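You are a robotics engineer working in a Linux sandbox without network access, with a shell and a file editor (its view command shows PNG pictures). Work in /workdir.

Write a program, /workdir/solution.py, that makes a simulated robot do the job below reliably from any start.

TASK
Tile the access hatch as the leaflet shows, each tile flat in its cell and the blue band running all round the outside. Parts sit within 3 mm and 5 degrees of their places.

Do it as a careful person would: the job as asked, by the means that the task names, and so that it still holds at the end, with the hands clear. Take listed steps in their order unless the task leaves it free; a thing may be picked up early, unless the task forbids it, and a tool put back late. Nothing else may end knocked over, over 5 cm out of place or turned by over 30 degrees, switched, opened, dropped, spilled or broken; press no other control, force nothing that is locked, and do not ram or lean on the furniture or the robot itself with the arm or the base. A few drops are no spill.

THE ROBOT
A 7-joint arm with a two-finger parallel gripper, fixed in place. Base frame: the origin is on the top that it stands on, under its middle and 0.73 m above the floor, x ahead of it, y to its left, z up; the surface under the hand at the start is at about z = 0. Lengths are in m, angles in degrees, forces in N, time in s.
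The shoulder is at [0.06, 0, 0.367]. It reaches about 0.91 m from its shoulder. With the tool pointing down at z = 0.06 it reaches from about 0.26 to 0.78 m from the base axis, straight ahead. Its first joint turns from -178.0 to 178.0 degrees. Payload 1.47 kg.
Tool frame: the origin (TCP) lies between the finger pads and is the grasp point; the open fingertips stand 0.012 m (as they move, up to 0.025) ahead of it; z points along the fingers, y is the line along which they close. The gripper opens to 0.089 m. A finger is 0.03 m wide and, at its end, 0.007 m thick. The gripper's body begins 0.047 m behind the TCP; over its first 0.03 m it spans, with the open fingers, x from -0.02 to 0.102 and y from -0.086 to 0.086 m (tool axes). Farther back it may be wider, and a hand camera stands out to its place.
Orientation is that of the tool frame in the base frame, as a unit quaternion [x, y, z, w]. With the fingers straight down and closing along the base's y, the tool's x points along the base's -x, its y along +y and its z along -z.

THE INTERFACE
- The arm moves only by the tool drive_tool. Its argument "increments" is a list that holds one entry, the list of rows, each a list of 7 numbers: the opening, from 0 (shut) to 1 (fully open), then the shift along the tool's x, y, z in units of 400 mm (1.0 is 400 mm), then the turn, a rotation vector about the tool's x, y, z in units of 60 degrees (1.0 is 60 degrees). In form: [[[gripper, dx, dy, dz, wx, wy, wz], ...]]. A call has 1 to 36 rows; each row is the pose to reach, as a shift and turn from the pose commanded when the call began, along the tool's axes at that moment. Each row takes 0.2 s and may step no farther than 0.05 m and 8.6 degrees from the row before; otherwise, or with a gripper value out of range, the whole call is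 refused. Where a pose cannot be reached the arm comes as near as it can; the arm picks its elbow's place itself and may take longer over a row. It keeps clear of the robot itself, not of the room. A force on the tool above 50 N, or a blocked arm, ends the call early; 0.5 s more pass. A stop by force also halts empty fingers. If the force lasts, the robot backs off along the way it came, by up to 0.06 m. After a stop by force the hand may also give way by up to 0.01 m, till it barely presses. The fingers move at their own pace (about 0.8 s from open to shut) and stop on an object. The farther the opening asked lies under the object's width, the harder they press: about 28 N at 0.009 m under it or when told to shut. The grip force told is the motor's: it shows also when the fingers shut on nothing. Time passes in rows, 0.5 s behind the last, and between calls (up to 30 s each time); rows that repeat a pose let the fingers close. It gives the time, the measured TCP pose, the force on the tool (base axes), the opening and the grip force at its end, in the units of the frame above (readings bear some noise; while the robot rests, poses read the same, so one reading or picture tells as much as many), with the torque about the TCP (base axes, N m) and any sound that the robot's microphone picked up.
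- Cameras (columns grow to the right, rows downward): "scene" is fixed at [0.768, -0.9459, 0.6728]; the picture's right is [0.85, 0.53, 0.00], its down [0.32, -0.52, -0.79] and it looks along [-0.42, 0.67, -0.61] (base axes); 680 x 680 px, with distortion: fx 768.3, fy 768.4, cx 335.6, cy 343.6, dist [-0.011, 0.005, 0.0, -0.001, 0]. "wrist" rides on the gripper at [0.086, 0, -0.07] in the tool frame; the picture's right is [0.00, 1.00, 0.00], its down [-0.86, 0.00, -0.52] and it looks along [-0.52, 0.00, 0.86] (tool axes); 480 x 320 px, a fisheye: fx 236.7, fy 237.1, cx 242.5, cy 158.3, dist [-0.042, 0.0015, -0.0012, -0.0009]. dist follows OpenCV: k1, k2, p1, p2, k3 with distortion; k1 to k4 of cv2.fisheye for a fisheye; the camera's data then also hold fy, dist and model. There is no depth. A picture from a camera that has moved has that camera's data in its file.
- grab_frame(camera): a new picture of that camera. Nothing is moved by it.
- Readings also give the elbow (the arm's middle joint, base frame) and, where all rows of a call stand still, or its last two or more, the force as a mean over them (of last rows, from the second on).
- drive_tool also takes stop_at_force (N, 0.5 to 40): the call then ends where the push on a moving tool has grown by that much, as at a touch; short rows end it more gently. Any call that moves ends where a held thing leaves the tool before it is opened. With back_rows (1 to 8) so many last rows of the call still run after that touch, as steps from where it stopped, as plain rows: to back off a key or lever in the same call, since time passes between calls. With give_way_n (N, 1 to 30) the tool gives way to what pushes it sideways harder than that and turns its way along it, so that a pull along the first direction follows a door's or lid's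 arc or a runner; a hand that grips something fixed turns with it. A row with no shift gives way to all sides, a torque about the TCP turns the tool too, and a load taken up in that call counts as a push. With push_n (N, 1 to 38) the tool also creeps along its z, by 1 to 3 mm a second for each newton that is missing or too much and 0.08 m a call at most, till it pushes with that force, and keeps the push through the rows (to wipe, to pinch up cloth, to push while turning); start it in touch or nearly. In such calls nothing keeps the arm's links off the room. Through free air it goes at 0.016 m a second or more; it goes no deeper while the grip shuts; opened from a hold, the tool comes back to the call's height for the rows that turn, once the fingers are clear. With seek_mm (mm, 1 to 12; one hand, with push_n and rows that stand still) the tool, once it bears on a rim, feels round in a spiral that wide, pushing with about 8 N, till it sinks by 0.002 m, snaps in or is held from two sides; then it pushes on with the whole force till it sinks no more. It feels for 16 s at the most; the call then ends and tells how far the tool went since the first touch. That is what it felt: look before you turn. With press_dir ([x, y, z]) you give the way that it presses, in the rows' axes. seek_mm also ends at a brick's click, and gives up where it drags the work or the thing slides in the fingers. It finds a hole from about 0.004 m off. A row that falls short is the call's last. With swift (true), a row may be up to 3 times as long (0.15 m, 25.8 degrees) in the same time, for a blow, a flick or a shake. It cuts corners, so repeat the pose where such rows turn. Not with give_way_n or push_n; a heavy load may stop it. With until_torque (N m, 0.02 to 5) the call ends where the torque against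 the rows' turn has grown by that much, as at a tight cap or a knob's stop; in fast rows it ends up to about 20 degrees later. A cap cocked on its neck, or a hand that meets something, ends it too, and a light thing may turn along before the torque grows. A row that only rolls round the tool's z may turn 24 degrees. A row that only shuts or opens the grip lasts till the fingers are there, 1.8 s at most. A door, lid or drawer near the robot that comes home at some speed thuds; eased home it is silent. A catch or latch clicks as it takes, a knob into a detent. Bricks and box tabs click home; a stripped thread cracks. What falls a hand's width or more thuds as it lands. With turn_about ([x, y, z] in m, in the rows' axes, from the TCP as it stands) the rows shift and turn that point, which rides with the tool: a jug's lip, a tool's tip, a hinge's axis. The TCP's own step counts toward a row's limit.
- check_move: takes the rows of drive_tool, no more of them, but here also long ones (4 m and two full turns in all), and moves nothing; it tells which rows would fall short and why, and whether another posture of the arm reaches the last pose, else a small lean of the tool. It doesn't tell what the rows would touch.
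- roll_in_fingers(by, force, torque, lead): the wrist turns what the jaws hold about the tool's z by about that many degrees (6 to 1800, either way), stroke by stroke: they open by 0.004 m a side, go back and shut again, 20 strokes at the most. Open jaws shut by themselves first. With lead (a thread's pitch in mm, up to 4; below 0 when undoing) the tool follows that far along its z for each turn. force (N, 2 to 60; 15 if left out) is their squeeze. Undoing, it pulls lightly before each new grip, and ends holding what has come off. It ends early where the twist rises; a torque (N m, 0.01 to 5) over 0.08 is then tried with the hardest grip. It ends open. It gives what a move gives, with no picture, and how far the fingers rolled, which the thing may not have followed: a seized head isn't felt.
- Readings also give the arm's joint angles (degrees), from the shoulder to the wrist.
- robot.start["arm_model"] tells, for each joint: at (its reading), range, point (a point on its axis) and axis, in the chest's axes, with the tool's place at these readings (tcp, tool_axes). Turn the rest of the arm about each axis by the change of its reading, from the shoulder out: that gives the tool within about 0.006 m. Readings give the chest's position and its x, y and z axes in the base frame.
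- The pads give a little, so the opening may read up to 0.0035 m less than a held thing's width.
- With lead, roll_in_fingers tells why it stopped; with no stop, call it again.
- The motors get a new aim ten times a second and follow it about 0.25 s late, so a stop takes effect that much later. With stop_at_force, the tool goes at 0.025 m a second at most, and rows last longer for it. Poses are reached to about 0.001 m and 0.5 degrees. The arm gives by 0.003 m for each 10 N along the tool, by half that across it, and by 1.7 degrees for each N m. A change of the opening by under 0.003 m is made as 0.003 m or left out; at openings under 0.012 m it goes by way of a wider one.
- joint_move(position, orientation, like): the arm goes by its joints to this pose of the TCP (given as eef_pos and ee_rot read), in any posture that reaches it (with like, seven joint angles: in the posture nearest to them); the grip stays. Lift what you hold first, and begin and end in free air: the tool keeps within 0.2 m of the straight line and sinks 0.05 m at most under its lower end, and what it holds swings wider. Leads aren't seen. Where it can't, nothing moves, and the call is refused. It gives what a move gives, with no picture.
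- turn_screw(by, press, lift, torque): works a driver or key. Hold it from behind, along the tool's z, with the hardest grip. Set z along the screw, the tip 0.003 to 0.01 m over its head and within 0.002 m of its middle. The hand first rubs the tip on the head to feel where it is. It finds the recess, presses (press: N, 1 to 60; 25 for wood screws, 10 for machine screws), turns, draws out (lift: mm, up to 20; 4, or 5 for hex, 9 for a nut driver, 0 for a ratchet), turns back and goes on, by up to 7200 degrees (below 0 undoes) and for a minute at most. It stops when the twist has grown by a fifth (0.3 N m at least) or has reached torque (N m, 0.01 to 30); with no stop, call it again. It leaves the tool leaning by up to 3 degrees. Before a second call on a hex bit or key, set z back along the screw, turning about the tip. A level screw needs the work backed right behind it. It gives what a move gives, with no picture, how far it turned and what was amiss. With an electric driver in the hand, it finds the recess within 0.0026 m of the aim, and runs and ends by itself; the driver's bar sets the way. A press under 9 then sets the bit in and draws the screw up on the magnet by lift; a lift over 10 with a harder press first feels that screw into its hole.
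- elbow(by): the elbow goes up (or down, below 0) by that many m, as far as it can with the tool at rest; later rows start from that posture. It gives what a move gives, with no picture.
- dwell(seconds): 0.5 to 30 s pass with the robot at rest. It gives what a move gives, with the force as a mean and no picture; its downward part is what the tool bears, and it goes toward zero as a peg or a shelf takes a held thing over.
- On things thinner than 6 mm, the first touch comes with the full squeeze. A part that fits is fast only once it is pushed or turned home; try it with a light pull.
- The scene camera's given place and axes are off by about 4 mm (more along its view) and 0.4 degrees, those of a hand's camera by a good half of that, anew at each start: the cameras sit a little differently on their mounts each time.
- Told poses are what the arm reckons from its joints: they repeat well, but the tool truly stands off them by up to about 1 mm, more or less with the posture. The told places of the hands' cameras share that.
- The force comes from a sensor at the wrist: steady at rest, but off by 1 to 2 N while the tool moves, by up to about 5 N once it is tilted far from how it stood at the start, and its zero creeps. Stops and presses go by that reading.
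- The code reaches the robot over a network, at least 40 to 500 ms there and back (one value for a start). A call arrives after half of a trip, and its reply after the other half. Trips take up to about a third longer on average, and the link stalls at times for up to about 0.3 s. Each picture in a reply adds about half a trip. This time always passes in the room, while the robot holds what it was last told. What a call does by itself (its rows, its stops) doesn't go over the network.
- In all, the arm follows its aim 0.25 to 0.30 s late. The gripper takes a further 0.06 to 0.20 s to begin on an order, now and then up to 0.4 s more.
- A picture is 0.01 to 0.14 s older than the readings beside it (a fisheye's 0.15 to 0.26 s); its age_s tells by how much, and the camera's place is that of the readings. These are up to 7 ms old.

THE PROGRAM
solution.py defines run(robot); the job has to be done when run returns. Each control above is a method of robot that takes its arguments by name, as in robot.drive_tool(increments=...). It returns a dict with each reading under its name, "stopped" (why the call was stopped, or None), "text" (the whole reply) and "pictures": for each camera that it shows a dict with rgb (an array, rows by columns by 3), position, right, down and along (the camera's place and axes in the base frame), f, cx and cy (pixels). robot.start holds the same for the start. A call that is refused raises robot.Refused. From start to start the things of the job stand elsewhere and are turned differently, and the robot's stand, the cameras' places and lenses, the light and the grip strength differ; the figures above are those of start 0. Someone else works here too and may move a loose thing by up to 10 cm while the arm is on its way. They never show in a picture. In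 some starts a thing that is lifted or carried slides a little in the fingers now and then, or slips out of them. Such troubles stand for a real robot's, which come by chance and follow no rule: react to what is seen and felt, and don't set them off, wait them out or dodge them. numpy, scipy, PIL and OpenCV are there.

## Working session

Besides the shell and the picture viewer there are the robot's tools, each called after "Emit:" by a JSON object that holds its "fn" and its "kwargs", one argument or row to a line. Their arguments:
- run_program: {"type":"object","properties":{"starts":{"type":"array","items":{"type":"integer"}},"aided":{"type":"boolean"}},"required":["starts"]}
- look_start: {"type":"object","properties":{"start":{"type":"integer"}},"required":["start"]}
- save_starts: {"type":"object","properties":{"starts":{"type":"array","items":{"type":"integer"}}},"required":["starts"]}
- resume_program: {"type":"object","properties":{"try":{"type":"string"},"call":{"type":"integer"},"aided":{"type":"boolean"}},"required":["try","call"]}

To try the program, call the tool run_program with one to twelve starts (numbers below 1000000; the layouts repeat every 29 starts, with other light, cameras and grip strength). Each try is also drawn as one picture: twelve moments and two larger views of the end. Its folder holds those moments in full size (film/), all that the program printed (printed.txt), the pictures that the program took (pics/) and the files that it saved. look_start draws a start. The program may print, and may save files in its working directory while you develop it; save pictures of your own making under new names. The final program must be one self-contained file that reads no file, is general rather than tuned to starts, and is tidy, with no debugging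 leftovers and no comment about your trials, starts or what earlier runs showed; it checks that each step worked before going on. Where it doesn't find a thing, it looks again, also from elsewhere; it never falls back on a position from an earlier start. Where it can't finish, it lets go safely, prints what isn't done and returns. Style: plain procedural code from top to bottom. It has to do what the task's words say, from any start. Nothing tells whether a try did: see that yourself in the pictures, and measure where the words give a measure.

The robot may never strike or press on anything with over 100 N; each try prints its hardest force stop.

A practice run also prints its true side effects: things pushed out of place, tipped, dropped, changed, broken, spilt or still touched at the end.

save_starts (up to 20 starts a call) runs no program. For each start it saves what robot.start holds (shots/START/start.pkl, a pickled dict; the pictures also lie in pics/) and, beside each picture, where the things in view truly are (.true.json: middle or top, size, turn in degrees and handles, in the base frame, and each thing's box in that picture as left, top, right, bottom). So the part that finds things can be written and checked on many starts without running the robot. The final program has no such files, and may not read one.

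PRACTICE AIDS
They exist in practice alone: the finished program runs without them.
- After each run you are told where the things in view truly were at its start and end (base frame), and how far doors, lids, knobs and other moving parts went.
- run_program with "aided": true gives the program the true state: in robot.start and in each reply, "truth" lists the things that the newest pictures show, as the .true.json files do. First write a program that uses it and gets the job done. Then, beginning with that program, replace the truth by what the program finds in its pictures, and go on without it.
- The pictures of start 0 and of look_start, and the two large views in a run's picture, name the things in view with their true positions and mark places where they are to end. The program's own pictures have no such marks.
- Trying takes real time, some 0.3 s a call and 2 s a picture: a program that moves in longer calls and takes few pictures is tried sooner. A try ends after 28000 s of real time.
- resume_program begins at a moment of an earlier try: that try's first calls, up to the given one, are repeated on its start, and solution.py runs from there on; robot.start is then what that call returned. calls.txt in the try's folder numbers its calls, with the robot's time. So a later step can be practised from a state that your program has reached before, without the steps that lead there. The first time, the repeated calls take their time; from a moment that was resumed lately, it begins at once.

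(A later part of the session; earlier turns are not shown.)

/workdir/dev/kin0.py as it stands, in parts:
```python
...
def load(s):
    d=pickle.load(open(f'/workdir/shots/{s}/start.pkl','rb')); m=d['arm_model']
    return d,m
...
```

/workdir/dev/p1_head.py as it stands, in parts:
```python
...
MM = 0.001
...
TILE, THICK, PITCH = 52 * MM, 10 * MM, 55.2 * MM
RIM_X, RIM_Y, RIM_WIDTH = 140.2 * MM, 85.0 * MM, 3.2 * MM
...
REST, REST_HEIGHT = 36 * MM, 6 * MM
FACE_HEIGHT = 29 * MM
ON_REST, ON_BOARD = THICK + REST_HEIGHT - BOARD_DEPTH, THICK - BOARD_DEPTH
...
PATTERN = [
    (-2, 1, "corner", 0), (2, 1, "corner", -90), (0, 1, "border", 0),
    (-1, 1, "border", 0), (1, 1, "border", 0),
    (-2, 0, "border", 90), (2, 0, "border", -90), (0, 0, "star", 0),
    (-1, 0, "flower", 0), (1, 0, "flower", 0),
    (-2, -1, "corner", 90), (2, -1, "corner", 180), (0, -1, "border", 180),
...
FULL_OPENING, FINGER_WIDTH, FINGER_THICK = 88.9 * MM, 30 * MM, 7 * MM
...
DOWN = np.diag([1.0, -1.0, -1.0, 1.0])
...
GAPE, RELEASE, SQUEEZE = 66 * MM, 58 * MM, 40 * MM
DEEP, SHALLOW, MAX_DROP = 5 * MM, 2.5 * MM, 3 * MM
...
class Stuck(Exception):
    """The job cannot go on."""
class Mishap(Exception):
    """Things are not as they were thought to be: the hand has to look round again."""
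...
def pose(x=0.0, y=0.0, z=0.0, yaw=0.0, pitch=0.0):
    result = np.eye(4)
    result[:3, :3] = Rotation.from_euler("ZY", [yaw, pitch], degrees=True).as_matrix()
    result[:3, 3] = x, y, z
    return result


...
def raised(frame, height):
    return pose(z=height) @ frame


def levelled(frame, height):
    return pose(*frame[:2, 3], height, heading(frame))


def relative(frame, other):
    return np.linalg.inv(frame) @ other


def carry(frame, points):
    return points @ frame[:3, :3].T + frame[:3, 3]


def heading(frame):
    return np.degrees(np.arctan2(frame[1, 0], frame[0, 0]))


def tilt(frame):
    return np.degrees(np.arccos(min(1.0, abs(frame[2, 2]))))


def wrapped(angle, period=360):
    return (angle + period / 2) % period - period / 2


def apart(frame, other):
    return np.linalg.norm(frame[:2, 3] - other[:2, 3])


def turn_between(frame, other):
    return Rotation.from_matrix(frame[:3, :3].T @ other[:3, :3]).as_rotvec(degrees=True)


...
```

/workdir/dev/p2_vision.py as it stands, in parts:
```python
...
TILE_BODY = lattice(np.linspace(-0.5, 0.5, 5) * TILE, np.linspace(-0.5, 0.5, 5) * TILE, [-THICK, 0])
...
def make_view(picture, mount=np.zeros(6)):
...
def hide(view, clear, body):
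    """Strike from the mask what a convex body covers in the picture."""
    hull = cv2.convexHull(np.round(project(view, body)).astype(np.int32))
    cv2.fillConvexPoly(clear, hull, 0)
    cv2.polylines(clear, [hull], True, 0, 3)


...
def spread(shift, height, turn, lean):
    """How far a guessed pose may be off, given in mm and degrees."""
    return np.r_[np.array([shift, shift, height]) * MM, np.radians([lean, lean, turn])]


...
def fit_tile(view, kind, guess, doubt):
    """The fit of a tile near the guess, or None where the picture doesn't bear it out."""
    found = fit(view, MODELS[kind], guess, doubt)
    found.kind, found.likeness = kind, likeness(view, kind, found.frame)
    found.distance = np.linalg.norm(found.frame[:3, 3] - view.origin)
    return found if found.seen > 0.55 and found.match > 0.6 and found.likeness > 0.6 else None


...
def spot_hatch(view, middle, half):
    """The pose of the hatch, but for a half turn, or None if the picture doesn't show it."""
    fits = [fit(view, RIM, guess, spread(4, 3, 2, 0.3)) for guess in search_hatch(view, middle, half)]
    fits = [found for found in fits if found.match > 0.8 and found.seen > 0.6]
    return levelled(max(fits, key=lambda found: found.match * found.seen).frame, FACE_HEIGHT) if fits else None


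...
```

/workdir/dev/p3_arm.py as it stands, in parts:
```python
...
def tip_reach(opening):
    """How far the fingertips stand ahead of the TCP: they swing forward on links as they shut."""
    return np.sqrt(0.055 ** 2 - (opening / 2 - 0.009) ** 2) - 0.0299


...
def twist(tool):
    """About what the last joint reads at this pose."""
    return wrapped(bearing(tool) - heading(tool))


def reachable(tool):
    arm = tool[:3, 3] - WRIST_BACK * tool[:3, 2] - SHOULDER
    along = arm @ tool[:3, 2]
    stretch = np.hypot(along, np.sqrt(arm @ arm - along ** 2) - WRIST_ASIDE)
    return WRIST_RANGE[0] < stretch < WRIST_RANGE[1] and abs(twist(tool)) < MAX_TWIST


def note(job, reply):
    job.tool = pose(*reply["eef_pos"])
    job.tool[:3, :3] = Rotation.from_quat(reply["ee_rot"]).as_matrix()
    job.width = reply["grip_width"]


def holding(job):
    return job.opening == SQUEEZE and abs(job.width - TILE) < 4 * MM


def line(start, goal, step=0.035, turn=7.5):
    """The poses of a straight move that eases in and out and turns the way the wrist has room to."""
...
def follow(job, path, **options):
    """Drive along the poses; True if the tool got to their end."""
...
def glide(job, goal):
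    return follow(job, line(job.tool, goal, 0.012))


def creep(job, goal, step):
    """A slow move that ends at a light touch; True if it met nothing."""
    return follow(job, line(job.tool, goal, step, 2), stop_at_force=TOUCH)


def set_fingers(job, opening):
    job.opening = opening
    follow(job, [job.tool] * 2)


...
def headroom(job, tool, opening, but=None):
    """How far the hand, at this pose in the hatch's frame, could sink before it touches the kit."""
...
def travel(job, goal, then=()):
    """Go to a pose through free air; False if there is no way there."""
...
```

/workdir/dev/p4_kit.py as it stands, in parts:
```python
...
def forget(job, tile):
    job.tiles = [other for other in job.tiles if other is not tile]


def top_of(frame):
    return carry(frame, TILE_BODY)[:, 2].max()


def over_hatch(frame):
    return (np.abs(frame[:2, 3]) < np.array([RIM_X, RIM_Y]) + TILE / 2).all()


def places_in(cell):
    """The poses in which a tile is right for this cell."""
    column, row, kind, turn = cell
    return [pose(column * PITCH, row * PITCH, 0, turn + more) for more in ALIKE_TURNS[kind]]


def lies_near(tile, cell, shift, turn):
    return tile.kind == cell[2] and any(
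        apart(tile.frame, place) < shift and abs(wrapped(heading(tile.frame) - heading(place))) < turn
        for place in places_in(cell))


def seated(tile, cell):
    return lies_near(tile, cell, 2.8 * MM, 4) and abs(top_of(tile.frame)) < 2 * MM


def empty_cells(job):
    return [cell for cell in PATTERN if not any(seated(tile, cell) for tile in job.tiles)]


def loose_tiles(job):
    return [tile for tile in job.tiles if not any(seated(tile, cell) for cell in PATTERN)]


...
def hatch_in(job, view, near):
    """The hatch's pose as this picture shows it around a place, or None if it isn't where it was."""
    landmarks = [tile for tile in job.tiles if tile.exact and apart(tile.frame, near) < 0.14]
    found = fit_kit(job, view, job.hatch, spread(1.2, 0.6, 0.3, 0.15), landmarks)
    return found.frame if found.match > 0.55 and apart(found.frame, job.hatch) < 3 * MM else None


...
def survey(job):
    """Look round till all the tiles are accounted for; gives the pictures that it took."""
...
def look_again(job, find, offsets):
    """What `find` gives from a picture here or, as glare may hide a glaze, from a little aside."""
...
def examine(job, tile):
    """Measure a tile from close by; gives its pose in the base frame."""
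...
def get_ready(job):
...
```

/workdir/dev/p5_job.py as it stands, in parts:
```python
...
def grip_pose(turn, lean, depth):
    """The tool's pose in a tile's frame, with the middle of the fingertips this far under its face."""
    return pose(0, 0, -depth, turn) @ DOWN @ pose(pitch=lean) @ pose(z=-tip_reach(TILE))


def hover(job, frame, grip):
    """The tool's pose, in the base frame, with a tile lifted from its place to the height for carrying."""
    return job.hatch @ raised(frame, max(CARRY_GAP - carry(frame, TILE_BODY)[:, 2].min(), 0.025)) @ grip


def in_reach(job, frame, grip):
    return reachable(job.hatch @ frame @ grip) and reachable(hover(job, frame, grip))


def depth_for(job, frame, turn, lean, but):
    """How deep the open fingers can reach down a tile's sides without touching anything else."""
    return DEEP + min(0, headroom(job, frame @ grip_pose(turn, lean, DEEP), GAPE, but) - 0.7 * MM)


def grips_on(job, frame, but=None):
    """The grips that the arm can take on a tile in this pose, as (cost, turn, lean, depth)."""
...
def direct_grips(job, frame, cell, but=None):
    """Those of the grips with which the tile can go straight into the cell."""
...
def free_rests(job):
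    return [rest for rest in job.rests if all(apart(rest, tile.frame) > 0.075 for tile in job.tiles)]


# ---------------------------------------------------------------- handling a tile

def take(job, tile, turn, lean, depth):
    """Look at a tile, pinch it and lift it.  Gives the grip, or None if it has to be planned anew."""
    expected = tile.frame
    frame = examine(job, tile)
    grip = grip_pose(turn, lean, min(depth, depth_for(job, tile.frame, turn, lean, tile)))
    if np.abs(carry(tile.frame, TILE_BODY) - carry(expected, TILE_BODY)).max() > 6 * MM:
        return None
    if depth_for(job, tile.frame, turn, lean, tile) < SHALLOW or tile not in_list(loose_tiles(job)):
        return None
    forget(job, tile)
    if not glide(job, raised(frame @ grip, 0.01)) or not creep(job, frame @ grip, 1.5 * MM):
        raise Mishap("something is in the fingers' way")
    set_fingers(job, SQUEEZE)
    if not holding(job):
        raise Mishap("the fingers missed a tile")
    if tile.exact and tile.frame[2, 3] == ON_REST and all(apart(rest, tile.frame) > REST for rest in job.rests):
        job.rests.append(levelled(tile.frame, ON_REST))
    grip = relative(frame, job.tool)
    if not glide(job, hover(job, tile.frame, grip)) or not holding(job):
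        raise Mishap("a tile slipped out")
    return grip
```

```bash
cd /workdir/dev; python - <<'EOF'
s=open('p5_job.py').read()
s=s[:s.index('# ---------------------------------------------------------------- handling a tile')]
s+='''# ---------------------------------------------------------------- handling a tile

def take(job, tile, turn, lean, depth):
    """Look at the tile under the hand, pinch it and lift it; False if that has to be planned anew."""
    expected = tile.frame
    frame = examine(job, tile)
    depth = min(depth, depth_for(job, tile.frame, turn, lean, tile))
    moved = np.abs(carry(tile.frame, TILE_BODY) - carry(expected, TILE_BODY)).max() > 6 * MM
    if moved or depth < SHALLOW or any(seated(tile, cell) for cell in PATTERN):
        return False
    forget(job, tile)
    if tile.exact and tile.frame[2, 3] == ON_REST and all(apart(rest, tile.frame) > REST for rest in job.rests):
        job.rests.append(levelled(tile.frame, ON_REST))
    tool = frame @ grip_pose(turn, lean, depth)
    if not glide(job, raised(tool, 0.012)) or not creep(job, tool, 1.5 * MM):
        raise Mishap("something is in the fingers' way")
    set_fingers(job, SQUEEZE)
    if not holding(job):
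        raise Mishap("the fingers missed a tile")
    tile.grip = relative(frame, job.tool)
    if not glide(job, hover(job, tile.frame, tile.grip)) or not holding(job):
        raise Mishap("a tile slipped out")
    return True


def carry_to(job, tile, place):
    """Bring the held tile over a place; False if the arm cannot set it down there with this grip."""
    return in_reach(job, place, tile.grip) and travel(
        job, hover(job, place, tile.grip), then=[job.hatch @ place @ tile.grip])


def release(job, tile, place):
    """Open the fingers a little, lift them off, and see how the tile lies."""
    set_fingers(job, RELEASE)
    glide(job, hover(job, place, tile.grip))
    job.opening = GAPE
    follow(job, [job.tool] * 2)
    tile.frame, tile.nudges = place, 0
    job.tiles.append(tile)
    examine(job, tile)


def line_up(job, tile, place):
    """Measure the held tile in the fingers, and the hatch under it; gives the hatch's pose."""
    def find(view):
        for slid in (pose(), pose(0.007), pose(-0.007), pose(pitch=12), pose(pitch=-12), pose(z=-0.006)):
            guess = job.tool @ np.linalg.inv(tile.grip) @ slid
            found = fit_tile(view, tile.kind, guess, spread(2.5, 2.5, 2, 4))
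            if found is not None and found.match > 0.8:
                tile.grip = relative(found.frame, job.tool)
                hide(view, view.clear, carry(found.frame, TILE_BODY))
                return hatch_in(job, view, place)
        return None

    hatch = look_again(job, find, [pose(z=-0.012, pitch=15), pose(z=-0.005, yaw=35), pose(z=-0.005, yaw=-35)])
    if hatch is None:
        raise Mishap("the held tile could not be lined up with its cell")
    return hatch


def lay(job, tile, cell):
    """Lower the held tile into its cell and let it go; False if it cannot go in with this grip."""
    def drop_at(place):
        return max(0.0, -headroom(job, place @ tile.grip, RELEASE))

    places = sorted(places_in(cell), key=lambda p: drop_at(p) / MM + abs(twist(job.hatch @ p @ tile.grip)) / 100)
    place = next((p for p in places if drop_at(p) < MAX_DROP + MM and carry_to(job, tile, p)), None)
    if place is None:
        return False
    # A cell at the rim has more play on that side than towards its ribs.
    place = pose(int(cell[0] / 2) * 0.4 * MM, cell[1] * 0.4 * MM) @ place
    for tries_left in (2, 1, 0):
        tool = line_up(job, tile, place) @ place @ tile.grip
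        if drop_at(place) > MAX_DROP + MM or not reachable(tool):
            return False
        if np.linalg.norm(turn_between(job.tool, tool)) > 3:
            follow(job, line(job.tool, hover(job, place, tile.grip)))
        for height, step in ((14, 3), (9, 1.5), (5.5, 1), (-2.5, 0.5)):
            if not creep(job, raised(tool, height * MM), step * MM):
                break
        above = job.tool[2, 3] - tool[2, 3]
        if not holding(job) or above < drop_at(place) + 1.5 * MM or (tries_left == 0 and above < 6 * MM):
            release(job, tile, place)
            return True
        if not glide(job, hover(job, place, tile.grip)):
            raise Mishap("a tile slipped out")
    return False


def park(job, tile):
    """Put the held tile on a free rest, turned so that a new grip can take it straight to its cell."""
    cell = next(cell for cell in empty_cells(job) if cell[2] == tile.kind)
    options = []
    for rest in sorted(free_rests(job), key=lambda r: apart(r, pose()))[:5]:
        for turn in (0, 90, 180, 270):
            place = pose(*rest[:3, 3], turn)
            tool = job.hatch @ place @ tile.grip
            if in_reach(job, place, tile.grip) and headroom(job, place @ tile.grip, GAPE) > 0:
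                cost = min((grip[0] for grip in direct_grips(job, place, cell)), default=50)
                options.append((cost + 5 * apart(tool, job.tool) + abs(twist(tool) - twist(job.tool)) / 200, place))
    place = next((p for _, p in sorted(options, key=lambda o: o[0]) if carry_to(job, tile, p)), None)
    if place is None:
        raise Mishap("no rest is free")
    tool = job.hatch @ place @ tile.grip
    if creep(job, raised(tool, 6 * MM), 3 * MM):
        creep(job, raised(tool, -9 * MM), 0.7 * MM)
    release(job, tile, place)


def square_up(job, tile):
    """Shut the fingers round a cell, just over the laid faces, to push a tile off the ribs into it."""
    middle = pose(*np.round(tile.frame[:2, 3] / PITCH) * PITCH)
    miss_x, miss_y = np.abs(relative(middle, tile.frame)[:2, 3])
    turns = (0, 180) if (miss_y > miss_x) != (tile.nudges % 2 == 1) else (90, 270)
    tile.nudges += 1
    for grip in (grip_pose(turn, 0, -1.2 * MM) for turn in turns):
        if headroom(job, middle @ grip, FULL_OPENING, tile) > 0 and travel(job, raised(job.hatch @ middle @ grip, 0.03)):
            tool = examine(job, tile) @ relative(tile.frame, middle) @ grip
            if abs(top_of(tile.frame)) < 2 * MM:
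                return
            set_fingers(job, FULL_OPENING)
            if creep(job, raised(tool, 5 * MM), 3 * MM) and creep(job, tool, MM):
                set_fingers(job, TILE)
            set_fingers(job, GAPE)
            glide(job, raised(tool, 0.03))
            follow(job, [job.tool])
            examine(job, tile)
            return


def let_go(job):
    """Set down what is held, right where it is, and lift the open fingers clear."""
    if holding(job):
        creep(job, raised(job.tool, -0.055), 1.5 * MM)
        set_fingers(job, RELEASE)
    glide(job, raised(job.tool, max(FACE_HEIGHT + 0.055 - job.tool[2, 3], 0)))
    set_fingers(job, GAPE)


# ---------------------------------------------------------------- the job

def do_next(job):
    """One step: seat a tile that sits on the ribs, else clear a stray one, else fill the next cell."""
    cells, loose = empty_cells(job), loose_tiles(job)
    for tile in loose:
        if tile.nudges < 4 and any(lies_near(tile, cell, 9 * MM, 10) for cell in cells):
            return square_up(job, tile)
    strays = [tile for tile in loose if over_hatch(tile.frame) or top_of(tile.frame) > 4.5 * MM]
    options = []
    for tile in strays or [tile for tile in loose if tile.kind == cells[0][2]]:
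        far = 5 * apart(tile.frame, places_in(cells[0])[0]) - (top_of(tile.frame) / MM if strays else 0)
        if not strays:
            options += [(far + cost, tile, grip, True) for cost, *grip in direct_grips(job, tile.frame, cells[0], tile)]
        options += [(far + cost + 6, tile, grip, False) for cost, *grip in grips_on(job, tile.frame, tile)]
    for _, tile, (turn, lean, depth), direct in sorted(options, key=lambda option: option[0]):
        grip = grip_pose(turn, lean, depth)
        if travel(job, hover(job, tile.frame, grip), then=[job.hatch @ tile.frame @ grip]):
            if take(job, tile, turn, lean, depth) and not (direct and lay(job, tile, cells[0])):
                park(job, tile)
            return None
    for tile in strays:
        if tile.nudges < 4 and (np.abs(tile.frame[:2, 3]) < [RIM_X, RIM_Y]).all():
            return square_up(job, tile)
    raise Mishap("no tile for the next step can be taken")


def tile_hatch(job):
    """Fill the cells in their order, then look the whole hatch over."""
    mishaps, checks = 0, 0
    for _ in range(100):
        try:
            if empty_cells(job):
                do_next(job)
            else:
                survey(job)
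                checks += 1
            if not empty_cells(job) and checks:
                return
        except Mishap as mishap:
            mishaps += 1
            if mishaps > 20:
                raise Stuck(mishap) from None
            print(f"Looking round again: {mishap}.")
            let_go(job)
            survey(job)
    raise Stuck("it takes too many steps")


def run(robot):
    job = SimpleNamespace(robot=robot, opening=GAPE, mount=np.zeros(6), hatch=None, tiles=[], rests=[])
    note(job, robot.start)
    try:
        get_ready(job)
        tile_hatch(job)
        print("All fifteen tiles lie in their cells.")
    except (Stuck, Mishap, robot.Refused) as trouble:
        print(f"Not finished: {trouble}. Cells not done (column, row): {[cell[:2] for cell in empty_cells(job)]}")
        let_go(job)
    glide(job, raised(job.tool, max(FACE_HEIGHT + 0.18 - job.tool[2, 3], 0)))
'''
open('p5_job.py','w').write(s)
EOF
cat > devlog.py <<'EOF'


# ================= DEV LOGGING (not part of the final program)
import pickle as _pk, time as _time, traceback as _tb
np.set_printoptions(precision=2, suppress=True, linewidth=200)
_L = {'f': None, 'job': None, 't': 0, 'n': 0, 'truth': None, 'calls': 0}
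def _log(*a):
    if _L['f'] is None: _L['f'] = open('log.txt', 'w')
    print(f"[{_L['calls']:4d} {_L['t']:6.1f}]", *a, file=_L['f'], flush=True)
def _p(f):
    return 'None' if f is None else '(%.1f %.1f %.1f | %.1f t%.1f)' % (*f[:3, 3] * 1e3, heading(f), tilt(f))
def _d(a, b):
    return '%s %s' % ((b[:3, 3] - a[:3, 3]) * 1e3, np.degrees(Rotation.from_matrix(b[:3, :3] @ a[:3, :3].T).as_rotvec()))
class _Robot:
    def __init__(s, r): s.r = r; s.start = r.start; s.Refused = r.Refused
    def __getattr__(s, name):
        def call(**kw):
            _L['calls'] += 1
            try: out = getattr(s.r, name)(**kw)
            except s.r.Refused as e:
                _log('REFUSED', name, e); raise
            _L['t'] = out.get('t', _L['t']) or _L['t']
            if out.get('truth'): _L['truth'] = out['truth']
            if name == 'check_move':
                if 'every row' not in out['text']: _log('  check:', out['text'][:200])
            elif name == 'grab_frame':
                _L['n'] = _L['calls']; j = _L['job']
                _pk.dump(dict(pic=out['pictures'][kw['camera']], tool=j.tool, width=j.width, mount=j.mount, hatch=j.hatch, tiles=[dict(vars(t)) for t in j.tiles], truth=out.get('truth')), open('v%04d.pkl' % _L['calls'], 'wb'))
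            else:
                _L['last'] = out
                if out['stopped'] and 'as much as was asked' not in out['stopped']: _log('  STOPPED', out['stopped'][:200])
                snd = [l for l in out['text'].split('\n') if 'sound' in l.lower() or 'heard' in l.lower()]
                if snd: _log('  SOUND', snd)
            return out
        return call
def _wrap(name, show):
    inner = globals()[name]
    def outer(*a, **k):
        t0 = _time.process_time()
        try: r = inner(*a, **k)
        except Exception as e:
            _log(name, 'RAISED', repr(e)); raise
        s = show(r, *a, **k)
        if s: _log(name, s, 'cpu %.1f' % (_time.process_time() - t0) if _time.process_time() - t0 > 1 else '')
        return r
    globals()[name] = outer
def _note(r, job, reply): _L['job'] = job
_wrap('note', _note)
_wrap('spot_hatch', lambda r, *a: _p(r))
_wrap('follow_hatch', lambda r, job, v: _p(r))
_wrap('search_tiles', lambda r, *a: str(len(r)))
_wrap('survey', lambda r, job: f'{len(r)} views ' + ' '.join(t.kind[0] + ('!' if t.exact else '') + _p(t.frame) for t in job.tiles))
_wrap('feel_height', lambda r, job: _p(job.hatch))
_wrap('calibrate', lambda r, job, v: f'{job.mount*1e3} {_p(job.hatch)} ' + ' '.join(t.kind[0] + ('!' if t.exact else '') + _p(t.frame) for t in job.tiles))
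_wrap('fit_kit', lambda r, job, v, g, d, l: f'   match {r.match:.2f} marks {len(l)} ' + _d(g, r.frame))
_wrap('fit_tile', lambda r, v, k, g, d: None if d[0] > 0.004 else ('   None' if r is None else f'   {k} match {r.match:.2f} like {r.likeness:.2f} seen {r.seen:.2f} ' + _d(g, r.frame)))
_wrap('examine', lambda r, job, t: f'{t.kind} {_p(t.frame)} exact {t.exact}' + (' off %s' % (wrapped(t.frame[:2, 3] * 1e3, PITCH * 1e3)) if over_hatch(t.frame) else ''))
_wrap('take', lambda r, job, t, turn, lean, depth: f'{r} {t.kind} turn {turn} lean {lean} depth {depth*1e3:.1f} w {job.width*1e3:.1f} F {_L["last"]["grasp_force"]} q {_L["last"]["joint angles"]}')
_wrap('line_up', lambda r, job, t, p: 'tips in tile ' + _p(t.grip @ pose(z=tip_reach(TILE))))
_wrap('creep', lambda r, job, g, s: f'   {r} err ' + _d(g, job.tool) + f' F {_L["last"]["ft_force"]}')
_wrap('lay', lambda r, job, t, c: f'{r} {c} ' + ('SEATED' if r and seated(t, c) else 'NOT SEATED') + '\n')
_wrap('park', lambda r, job, t: 'done\n')
_wrap('square_up', lambda r, job, t: f'{t.nudges} {_p(t.frame)}\n')
_wrap('let_go', lambda r, job: 'done')
_wrap('route', lambda r, job, g, then=(): 'NONE ' + _p(relative(job.hatch, g)) if r is None else None)
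_wrap('follow', lambda r, job, p, **k: None if r or k else 'FAILED ' + _d(p[-1], job.tool) + str(_L['last']['joint angles']))
_run = run
def run(robot):
    try: _run(_Robot(robot))
    except Exception: _log(_tb.format_exc()); raise
    _log('cpu total', _time.process_time())
EOF
cat > build.sh <<'EOF'
#!/bin/bash
cd /workdir/dev
cat p1_head.py p2_vision.py p3_arm.py p4_kit.py p5_job.py > sol.py
if [ "$1" = final ]; then cp sol.py ../solution.py; else cat sol.py devlog.py $2 > ../solution.py; fi
python -c "import ast;ast.parse(open('/workdir/solution.py').read())"; wc -l sol.py
EOF
chmod +x build.sh; ./build.sh; python -m pyflakes sol.py 2>&1 | head; python - <<'EOF'
import sys; sys.path.insert(0,'/workdir/dev')
from sol import *
import pickle,json,time
for s in (24,36,5):
    d=pickle.load(open(f'/workdir/shots/{s}/start.pkl','rb'))
    t0=time.time();h=spot_hatch(make_view(d['pictures']['scene']),pose(0.3,0,FACE_HEIGHT),0.8); print(s,None if h is None else (h[:3,3],heading(h)),time.time()-t0)
a=pose(0.4,0.3,0.1,0)@DOWN; b=pose(0.3,0.4,0.2,-170)@DOWN@pose(pitch=20)
p=line(a,b); print(len(p),np.abs(p[-1]-b).max(),[round(heading(f)) for f in p], max(np.linalg.norm(turn_between(x,y)) for x,y in zip(p,p[1:])))
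EOF
```

```text
1076 sol.py
python3.13: No module named pyflakes
24 None 1.2804903984069824
36 (array([0.3769347 , 0.37094876, 0.029     ]), np.float64(0.03918185343485293)) 0.9913866519927979
5 (array([ 0.45129475, -0.2889466 ,  0.029     ]), np.float64(135.218725816581)) 1.0471382141113281
30 1.1102230246251565e-16 [2, 7, 14, 20, 27, 34, 41, 48, 54, 61, 68, 75, 81, 88, 95, 102, 109, 115, 122, 129, 136, 142, 149, 156, 163, 170, 176, -177, -172, -170] 6.823160993843453
```

Emit:
{"fn": "run_program", "kwargs": {
  "starts": [3],
  "aided": true
}}

```text
start 3: the program ran to its end; ended at 676 s after 356 calls; force stops 0; side effects: none; picture: runs/007_start3/film.png
truly, at the start (base frame, m): corner tile middle [0.165, 0.435, 0.023], turned -90.0 degrees; corner tile middle [0.295, 0.21, 0.023], turned 91.0 degrees; corner tile middle [0.595, 0.265, 0.023], turned -92.0 degrees; corner tile middle [0.68, 0.265, 0.023], turned 92.0 degrees; border tile middle [0.165, 0.35, 0.023], turned 0.0 degrees; border tile middle [0.595, 0.435, 0.023], turned -178.0 degrees; border tile middle [0.08, 0.435, 0.023], turned -87.0 degrees; border tile middle [0.68, 0.435, 0.023], turned 178.0 degrees; border tile middle [0.08, 0.35, 0.023], turned 90.0 degrees; border tile middle [0.38, 0.21, 0.023], turned 179.0 degrees; border tile middle [0.08, 0.265, 0.023], turned -92.0 degrees; border tile middle [0.68, 0.35, 0.023], turned -178.0 degrees; flower tile middle [0.595, 0.35, 0.023], turned -92.0 degrees; flower tile middle [0.165, 0.265, 0.023], turned -90.0 degrees; star tile middle [0.465, 0.21, 0.023], turned 178.0 degrees; hatch panel middle [0.38, 0.37, 0.019], turned 0.0 degrees
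truly, at the end (base frame, m): corner tile middle [0.492, 0.315, 0.024], turned -180.0 degrees; corner tile middle [0.269, 0.426, 0.024], turned 0.0 degrees; corner tile middle [0.491, 0.426, 0.024], turned -90.0 degrees; corner tile middle [0.269, 0.314, 0.024], turned 90.0 degrees; border tile middle [0.325, 0.426, 0.024], turned 0.0 degrees; border tile middle [0.38, 0.314, 0.024], turned 180.0 degrees; border tile middle [0.325, 0.314, 0.024], turned -180.0 degrees; border tile middle [0.436, 0.314, 0.024], turned -180.0 degrees; border tile middle [0.269, 0.37, 0.024], turned 90.0 degrees; border tile middle [0.38, 0.426, 0.024], turned 0.0 degrees; border tile middle [0.491, 0.37, 0.024], turned -90.0 degrees; border tile middle [0.435, 0.426, 0.024], turned 0.0 degrees; flower tile middle [0.436, 0.37, 0.024], turned 90.0 degrees; flower tile middle [0.325, 0.37, 0.024], turned 180.0 degrees; star tile middle [0.38, 0.371, 0.024], turned -90.0 degrees; tile hatch job board middle [0.38, 0.305, 0.009], turned 0.0 degrees
All fifteen tiles lie in their cells.
```

View /workdir/runs/007_start3/film.png

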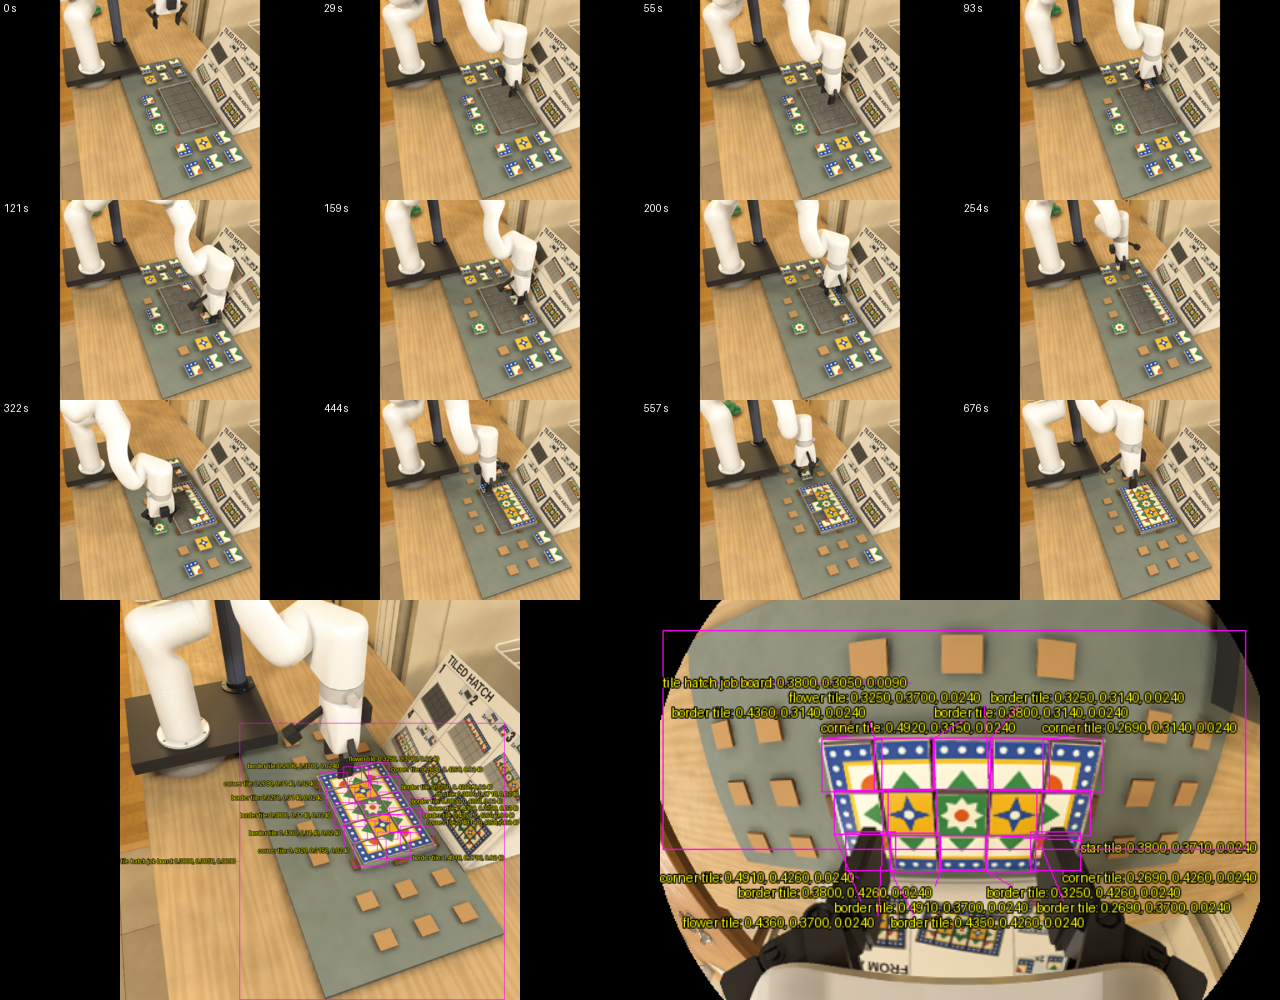

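```bash
cd /workdir/runs/007_start3; wc log.txt; cut -c1-230 log.txt | head -150
```

```text
  321  5249 28442 log.txt
[   1    2.1] spot_hatch (380.6 374.6 29.0 | -0.4 t0.0) cpu 1.2
[   4    6.7] spot_hatch (378.3 374.2 29.0 | 179.9 t0.0) 
[   7   14.3] fit_kit    match 0.37 marks 0 [ 1.9   0.85 -2.06] [-0.03 -0.01 -0.13] 
[   7   14.3] fit_kit    match 1.00 marks 0 [-1.07 -2.59 -2.16] [-0.18  0.04  0.01] 
[   7   14.3] fit_kit    match 1.00 marks 0 [-1.29  1.32 -2.16] [-0.18  0.04 -1.49] 
[   7   14.3] fit_kit    match 0.61 marks 0 [-1.74 -1.44 -5.47] [0.25 0.19 0.07] 
[   7   14.3] fit_kit    match 0.61 marks 0 [-1.05 -1.88 -5.45] [0.25 0.19 1.57] 
[   7   14.3] fit_kit    match 0.62 marks 0 [ 0.51 -0.68 -5.39] [-0.09 -0.08 -3.05] 
[   7   14.3] fit_kit    match 0.63 marks 0 [ 1.92 -1.2  -5.25] [-0.05 -0.12 -4.55] 
[   7   14.3] fit_kit    match 0.20 marks 0 [ 1.14  4.92 -4.19] [-0.24 -0.16  0.6 ] 
[   7   14.3] fit_kit    match 0.15 marks 0 [ 1.96 -0.32 -2.37] [-0.12  0.02 -0.98] 
[   7   14.3] follow_hatch (380.2 366.6 26.8 | 179.9 t0.2) 
[   7   14.3] search_tiles 10 cpu 1.8
[  10   23.7] fit_kit    match 0.38 marks 0 [-2.07 -0.57 -2.36] [ 0.03  0.01 -0.08] 
[  10   23.7] fit_kit    match 1.00 marks 0 [-1.1  -4.07 -2.46] [ 0.26 -0.01 -0.05] 
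[  10   23.7] fit_kit    match 1.00 marks 0 [ 0.67 -2.15 -2.47] [ 0.26 -0.01  1.45] 
[  10   23.7] fit_kit    match 0.52 marks 0 [ 0.48 -4.53 -6.38] [ 0.08  0.03 -0.07] 
[  10   23.7] fit_kit    match 0.51 marks 0 [ 0.84 -2.38 -6.35] [ 0.08  0.14 -1.52] 
[  10   23.7] fit_kit    match 0.52 marks 0 [-1.21 -4.85 -6.32] [0.03 0.06 1.44] 
[  10   23.7] fit_kit    match 0.17 marks 0 [-0.85  1.55 -1.2 ] [-0.39 -0.17 -1.51] 
[  10   23.7] fit_kit    match 0.51 marks 0 [ 1.14 -1.82 -6.34] [ 0.08  0.14 -3.01] 
[  10   23.7] fit_kit    match 0.15 marks 0 [ 0.22 -0.43 -1.55] [ 0.05 -0.11 -1.31] 
[  10   23.7] follow_hatch (378.1 373.5 26.5 | 179.8 t0.3) 
[  10   23.7] search_tiles 14 cpu 1.9
[  10   23.7] survey 2 views f(213.9 104.4 -0.4 | -0.0 t1.0) c(-213.0 104.6 0.3 | 87.6 t0.7) b(213.6 20.2 -0.1 | 179.9 t1.1) f(-213.9 20.1 -0.4 | -1.6 t1.8) b(-213.4 -65.6 -0.1 | 1.6 t1.0) c(214.2 -64.7 -0.9 | 90.4 t0.6) b(298.6 2
[  27   59.6] creep    True err [ 0.48  0.08 -0.46] [-0.   -0.16 -0.24] F [0.6, -0.1, -0.1] 
[  28   64.7] creep    False err [-0.02  0.08  8.34] [-0.   -0.16  0.32] F [0.4, -0.2, -0.2] 
[  30   68.9] feel_height (378.1 373.5 29.3 | -0.2 t0.0) 
[  30   68.9] calibrate [-0.05  3.94 -0.81  1.79 -2.48  2.24] (379.4 369.9 29.3 | 0.0 t0.0) f!(-214.7 -104.8 -1.0 | 180.0 t0.0) c!(214.8 -104.6 -1.0 | -92.3 t0.0) b!(-214.6 -20.0 -1.0 | 0.1 t0.0) f!(214.8 -19.8 -1.0 | 177.9 t0.0) 
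[  33   73.7] fit_tile    corner match 1.00 like 0.97 seen 1.00 [-0.01 -0.81 -0.4 ] [0.18 0.03 0.06] 
[  33   73.7] examine corner (-84.9 -160.1 -1.0 | 91.0 t0.0) exact True 
[  35   78.8] creep    True err [ 0.26  0.52 -0.45] [-0.16 -0.    0.3 ] F [0.2, 0.0, -0.2] 
[  37   82.2] take True corner turn 0 lean 0 depth 5.0 w 52.0 F 27.3 q [36.3, 10.9, 4.4, 159.9, -4.6, 9.0, -46.1] 
[  40   86.8] fit_tile    corner match 1.00 like 0.95 seen 1.00 [-0.89 -0.74 -0.58] [0.31 0.01 0.18] 
[  40   86.8] fit_kit    match 1.00 marks 1 [-0.57  0.12 -0.15] [ 0.01 -0.01 -0.05] 
[  40   86.8] line_up tips in tile (1.4 0.6 -4.9 | 0.1 t0.6) 
[  41   89.2] creep    True err [ 0.2  -0.13  0.17] [-0.11 -0.13 -0.31] F [0.6, -0.1, -0.9] 
[  42   91.3] creep    True err [ 0.   -0.43 -0.33] [0.12 0.45 0.15] F [0.5, -0.3, -0.8] 
[  43   93.3] creep    True err [0.3  0.07 1.07] [-0.11 -0.13  0.15] F [0.6, -0.1, -0.8] 
[  44   96.7] creep    False err [0.1  0.17 3.87] [ 0.   -0.13  0.15] F [0.1, -0.9, 1.1] 
[  48  101.5] fit_tile    corner match 1.00 like 0.97 seen 1.00 [-0.45  0.36 -0.64] [ 0.44  0.19 -0.13] 
[  48  101.5] fit_kit    match 1.00 marks 1 [-0.69  0.07  0.  ] [ 0.07  0.01 -0.06] 
[  48  101.5] examine corner (-110.1 55.7 0.0 | 0.1 t0.0) exact True off [0.29 0.54] 
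[  48  101.5] lay True (-2, 1, 'corner', 0) SEATED
 
[  51  106.8] fit_tile    corner match 1.00 like 0.98 seen 1.00 [ 0.03 -0.07  0.03] [-0.4   0.1   0.12] 
[  51  106.8] examine corner (214.8 -104.6 -1.0 | -92.1 t0.0) exact True 
[  53  111.6] creep    True err [-0.86  0.66  0.45] [0.   0.16 0.18] F [0.5, 0.0, -0.2] 
[  55  115.1] take True corner turn 0 lean 0 depth 5.0 w 52.0 F 28.1 q [52.1, 50.7, -30.6, 94.1, 34.1, 44.9, 97.8] 
[  58  118.2] fit_tile    corner match 1.00 like 0.95 seen 1.00 [-1.21 -0.15 -0.16] [0.03 0.02 0.09] 
[  58  118.2] fit_kit    match 1.00 marks 1 [ 0.49  0.28 -0.45] [0.06 0.09 0.02] 
[  58  118.2] line_up tips in tile (-0.8 0.6 -3.9 | 0.1 t0.1) 
[  59  120.9] creep    True err [-0.22 -0.07  1.  ] [-0.04  0.09 -0.27] F [0.8, -0.5, -0.7] 
[  60  123.1] creep    True err [ 0.08 -0.17 -0.3 ] [-0.03  0.09  0.21] F [0.5, -0.3, -0.5] 
[  61  125.1] creep    True err [ 0.48 -0.07  0.3 ] [-0.03  0.09  0.21] F [0.1, -0.3, -0.2] 
[  62  129.2] creep    False err [-0.32  0.33  3.2 ] [-0.12  0.   -0.27] F [-0.2, -0.8, 0.8] 
[  66  133.8] fit_tile    corner match 1.00 like 0.97 seen 1.00 [ 0.23  1.17 -0.23] [-0.12 -0.1  -0.3 ] 
[  66  133.8] fit_kit    match 1.00 marks 1 [ 0.48  0.83 -0.52] [ 0.08  0.05 -0.05] 
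[  66  133.8] examine corner (110.5 56.2 0.0 | -90.2 t0.0) exact True off [0.12 1.04] 
[  66  133.8] lay True (2, 1, 'corner', -90) SEATED
 
[  69  141.4] fit_tile    border match 1.00 like 0.97 seen 1.00 [ 0.11 -0.42 -0.39] [ 0.19 -0.33 -0.11] 
[  69  141.4] examine border (0.1 -159.7 -1.0 | 178.9 t0.0) exact True 
[  71  146.5] creep    True err [-0.09 -0.08  0.45] [0.08 0.08 0.44] F [0.0, -0.5, 0.0] 
[  73  149.9] take True border turn 270 lean 0 depth 5.0 w 52.0 F 27.3 q [26.7, 18.2, 5.5, 146.4, -6.1, 15.6, -51.5] 
[  76  156.7] fit_tile    border match 1.00 like 0.88 seen 1.00 [-0.47  0.02 -0.66] [-0.28  0.08  0.28] 
[  76  156.7] fit_kit    match 1.00 marks 2 [0.04 0.07 0.02] [ 0.04  0.01 -0.07] 
[  76  156.7] line_up tips in tile (0.7 0.0 -3.9 | -89.8 t0.3) 
[  77  159.2] creep    True err [-0.05 -0.38 -1.03] [-0.08 -0.01  0.22] F [0.1, -0.4, -0.2] 
[  78  161.0] creep    True err [ 0.05 -0.08  0.77] [ 0.08 -0.01 -0.26] F [0.2, -0.5, -0.1] 
[  79  163.2] creep    True err [ 0.15  0.02 -0.23] [ 0.08 -0.01  0.22] F [0.2, -0.3, -0.5] 
[  80  167.7] creep    False err [-0.05  0.52  2.07] [-0.08 -0.01 -0.26] F [-0.2, -0.4, 0.9] 
[  84  172.8] fit_tile    border match 1.00 like 0.97 seen 1.00 [ 0.3   0.18 -0.61] [-0.2   0.58 -0.33] 
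[  84  172.8] fit_kit    match 1.00 marks 2 [ 0.19  0.01 -0.08] [ 0.07  0.02 -0.08] 
[  84  172.8] examine border (-0.0 55.3 0.0 | -0.5 t0.0) exact True off [-0.01  0.07] 
[  84  172.8] lay True (0, 1, 'border', 0) SEATED
 
[  87  178.0] fit_tile    border match 1.00 like 0.93 seen 1.00 [-1.04  0.14 -0.62] [ 0.32 -0.15 -0.21] 
[  87  178.0] examine border (-215.2 -19.9 -1.0 | -0.0 t0.0) exact True 
[  89  182.9] creep    True err [-0.1   0.54  0.35] [ 0.    0.23 -0.11] F [-0.2, -0.2, 0.4] 
[  91  186.3] take True border turn 0 lean 0 depth 5.0 w 52.0 F 27.9 q [83.6, 16.4, -8.2, 149.8, 10.2, 14.2, 65.8] 
[  94  189.5] fit_tile    border match 1.00 like 0.95 seen 1.00 [-0.56 -0.33 -0.18] [0.1  0.09 0.13] 
[  94  189.5] fit_kit    match 1.00 marks 2 [-0.52  0.05  0.03] [ 0.1  -0.03 -0.03] 
[  94  189.5] line_up tips in tile (0.4 0.8 -4.4 | -0.1 t0.1) 
[  95  192.0] creep    True err [-0.25  0.49  0.02] [-0.12  0.11  0.15] F [0.1, -0.3, -0.3] 
[  96  194.0] creep    True err [ 0.15 -0.11 -0.18] [-0.23 -0.46  0.15] F [0.1, -0.4, -0.1] 
[  97  196.0] creep    True err [ 0.35 -0.21  0.42] [ 0.34 -0.12  0.15] F [0.2, -0.2, -0.2] 
[  98  199.6] creep    False err [-0.15 -0.41  2.82] [ 0.11  0.11 -0.31] F [-0.2, -0.6, 0.6] 
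[ 102  204.2] fit_tile    border match 1.00 like 0.97 seen 1.00 [-0.32  0.06 -0.03] [-0.15 -0.14 -0.31] 
[ 102  204.2] fit_kit    match 1.00 marks 2 [-0.49 -0.04  0.08] [ 0.13 -0.06 -0.08] 
[ 102  204.2] examine border (-55.0 55.6 0.0 | -0.3 t0.0) exact True off [0.22 0.39] 
[ 102  204.2] lay True (-1, 1, 'border', 0) SEATED
 
[ 105  209.0] fit_tile    border match 1.00 like 0.95 seen 1.00 [ 4.94 -2.3  -0.21] [-0.17 -0.49 -0.03] 
[ 105  209.0] examine border (300.1 -20.0 -1.0 | -178.1 t0.0) exact True 
[ 107  213.9] creep    True err [0.02 0.25 1.15] [-0.    0.11 -0.15] F [0.2, -0.4, 0.3] 
[ 109  217.6] take True border turn 180 lean 0 depth 5.0 w 52.0 F 28.1 q [33.2, 72.5, -9.0, 44.7, 9.6, 63.4, 24.4] 
[ 113  228.5] fit_tile    border match 1.00 like 0.92 seen 1.00 [-1.1  -0.24  0.07] [ 0.03  0.29 -0.04] 
[ 113  228.5] fit_kit    match 1.00 marks 3 [ 0.52  0.15 -0.18] [ 0.23 -0.02 -0.09] 
[ 113  228.5] line_up tips in tile (1.1 0.3 -5.0 | 179.9 t0.4) 
[ 114  231.2] creep    True err [-0.    0.34  0.1 ] [-0.09  0.19  0.08] F [0.1, -0.5, -0.1] 
[ 115  233.2] creep    True err [ 0.1  -0.06 -0.4 ] [-0.21  0.19  0.08] F [-0.3, -0.4, -0.1] 
[ 116  235.3] creep    True err [-0.   -0.16  0.8 ] [0.25 0.08 0.08] F [0.1, -0.3, -0.2] 
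[ 117  239.0] creep    False err [-0.5   0.24  3.6 ] [ 0.14 -0.38  0.08] F [0.0, -0.3, 0.7] 
[ 121  243.6] fit_tile    border match 1.00 like 0.95 seen 1.00 [ 0.41  0.64 -0.39] [-0.3  -0.13 -0.35] 
[ 121  243.6] fit_kit    match 1.00 marks 3 [ 0.36  0.43 -0.26] [ 0.26  0.01 -0.12] 
[ 121  243.6] examine border (54.9 55.9 0.0 | -0.1 t0.0) exact True off [-0.35  0.7 ] 
[ 121  243.6] lay True (1, 1, 'border', 0) SEATED
 
[ 124  248.7] fit_tile    border match 1.00 like 0.94 seen 1.00 [-0.13 -4.61  0.04] [0.55 0.01 0.06] 
[ 124  248.7] examine border (-300.0 -20.1 -1.0 | 90.1 t0.0) exact True 
[ 126  253.8] creep    True err [0.22 0.5  0.25] [ 0.08 -0.24 -0.07] F [0.2, -0.3, 0.3] 
[ 128  257.3] take True border turn 0 lean 0 depth 5.0 w 52.0 F 27.8 q [70.5, 15.2, 13.1, 152.5, -14.2, 13.1, 6.9] 
[ 131  260.4] fit_tile    border match 1.00 like 0.91 seen 1.00 [-0.25 -0.67 -0.24] [ 0.04 -0.05  0.03] 
[ 131  260.4] fit_kit    match 1.00 marks 3 [-0.21 -0.24 -0.16] [ 0.22 -0.06 -0.03] 
[ 131  260.4] line_up tips in tile (1.2 -0.4 -4.4 | -0.0 t0.2) 
[ 132  262.9] creep    True err [ 0.12  0.11 -0.27] [-0.18  0.01  0.12] F [0.0, -0.3, -0.1] 
[ 133  264.9] creep    True err [ 0.22 -0.29  0.33] [ 0.14 -0.16  0.2 ] F [0.0, -0.2, -0.2] 
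[ 134  266.9] creep    True err [0.02 0.41 0.53] [ 0.23 -0.07 -0.28] F [0.3, -0.4, -0.3] 
[ 135  270.8] creep    False err [0.32 0.01 2.93] [-0.34  0.17 -0.36] F [0.3, -0.3, 0.3] 
[ 139  275.5] fit_tile    border match 1.00 like 0.94 seen 1.00 [ 0.02 -0.39 -0.35] [ 0.42  0.51 -0.61] 
[ 139  275.5] fit_kit    match 1.00 marks 3 [-0.05 -0.26  0.21] [ 0.16 -0.02 -0.05] 
[ 139  275.5] examine border (-110.7 0.1 0.0 | 89.6 t0.0) exact True off [-0.31  0.12] 
[ 139  275.5] lay True (-2, 0, 'border', 90) SEATED
 
[ 142  283.5] fit_tile    border match 1.00 like 0.95 seen 1.00 [-0.45  0.28  0.18] [ 0.64 -0.48 -0.23] 
[ 142  283.5] examine border (214.5 65.1 -1.0 | -178.2 t0.0) exact True 
[ 142  283.5] take False border turn 180 lean 0 depth 2.6 w 66.0 F 0.1 q [43.6, 64.1, -8.0, 60.3, 9.1, 56.1, 32.9] 
[ 145  289.2] fit_tile    border match 1.00 like 0.97 seen 1.00 [ 0.2  -5.26 -0.27] [ 0.42 -0.47  0.94] 
[ 145  289.2] examine border (-300.2 -104.9 -1.0 | -91.4 t0.0) exact True 
[ 147  294.2] creep    True err [0.07 0.08 0.85] [-0.16 -0.16  0.12] F [0.2, -0.2, 0.1] 
[ 149  297.6] take True border turn 180 lean 0 depth 5.0 w 52.0 F 28.1 q [67.4, 5.9, 14.0, 168.6, -15.4, 6.1, 8.1] 
[ 152  302.2] fit_tile    border match 1.00 like 0.97 seen 1.00 [-0.92 -0.74 -0.1 ] [ 0.07 -0.04  0.04] 
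[ 152  302.2] fit_kit    match 0.98 marks 5 [ 0.33 -0.53  0.  ] [ 0.25  0.07 -0.02] 
[ 152  302.2] line_up tips in tile (-0.7 1.0 -4.1 | -179.9 t0.3) 
[ 153  304.7] creep    True err [-0.67  0.72 -0.37] [0.06 0.14 0.34] F [0.1, -0.3, -0.3] 
[ 154  306.7] creep    True err [0.23 0.02 0.33] [-0.02 -0.27 -0.06] F [0.3, -0.2, -0.5] 
[ 155  308.7] creep    True err [ 0.03 -0.48  0.33] [-0.02 -0.27 -0.06] F [0.4, -0.3, -0.4] 
[ 156  312.2] creep    False err [ 0.23 -0.08  2.83] [ 0.14  0.22 -0.06] F [-0.4, -0.3, 0.0] 
[ 160  317.1] fit_tile    border match 1.00 like 0.98 seen 1.00 [ 0.9  -0.35 -0.12] [ 0.42 -0.25  0.09] 
[ 160  317.1] fit_kit    match 0.98 marks 5 [ 0.68 -0.3   0.09] [ 0.24  0.08 -0.03] 
[ 160  317.1] examine border (111.0 0.0 0.0 | -90.0 t0.0) exact True off [0.62 0.04] 
[ 160  317.1] lay True (2, 0, 'border', -90) SEATED
 
[ 163  322.0] fit_tile    None 
[ 163  322.0] search_tiles 1 
[ 163  322.0] examine star (85.2 -160.1 -1.0 | 177.5 t0.0) exact True 
[ 163  322.0] take False star turn 0 lean 0 depth 5.0 w 66.0 F 0.0 q [-1.6, 30.2, 27.1, 129.7, -30.3, 26.0, -127.7] 
[ 164  322.0]   check: would fall short: row 13, 14 (row 13: joint 7 at its end (1 is at the shoulder); short by 0.0 m and 14.0 degrees; another posture of the arm reaches the last pose)
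[ 165  322.0]   check: would fall short: row 16, 17, 18 (row 16: joint 7 at its end (1 is at the shoulder); short by 0.042 m and 0.0 degrees; another posture of the arm reaches the last pose)
```

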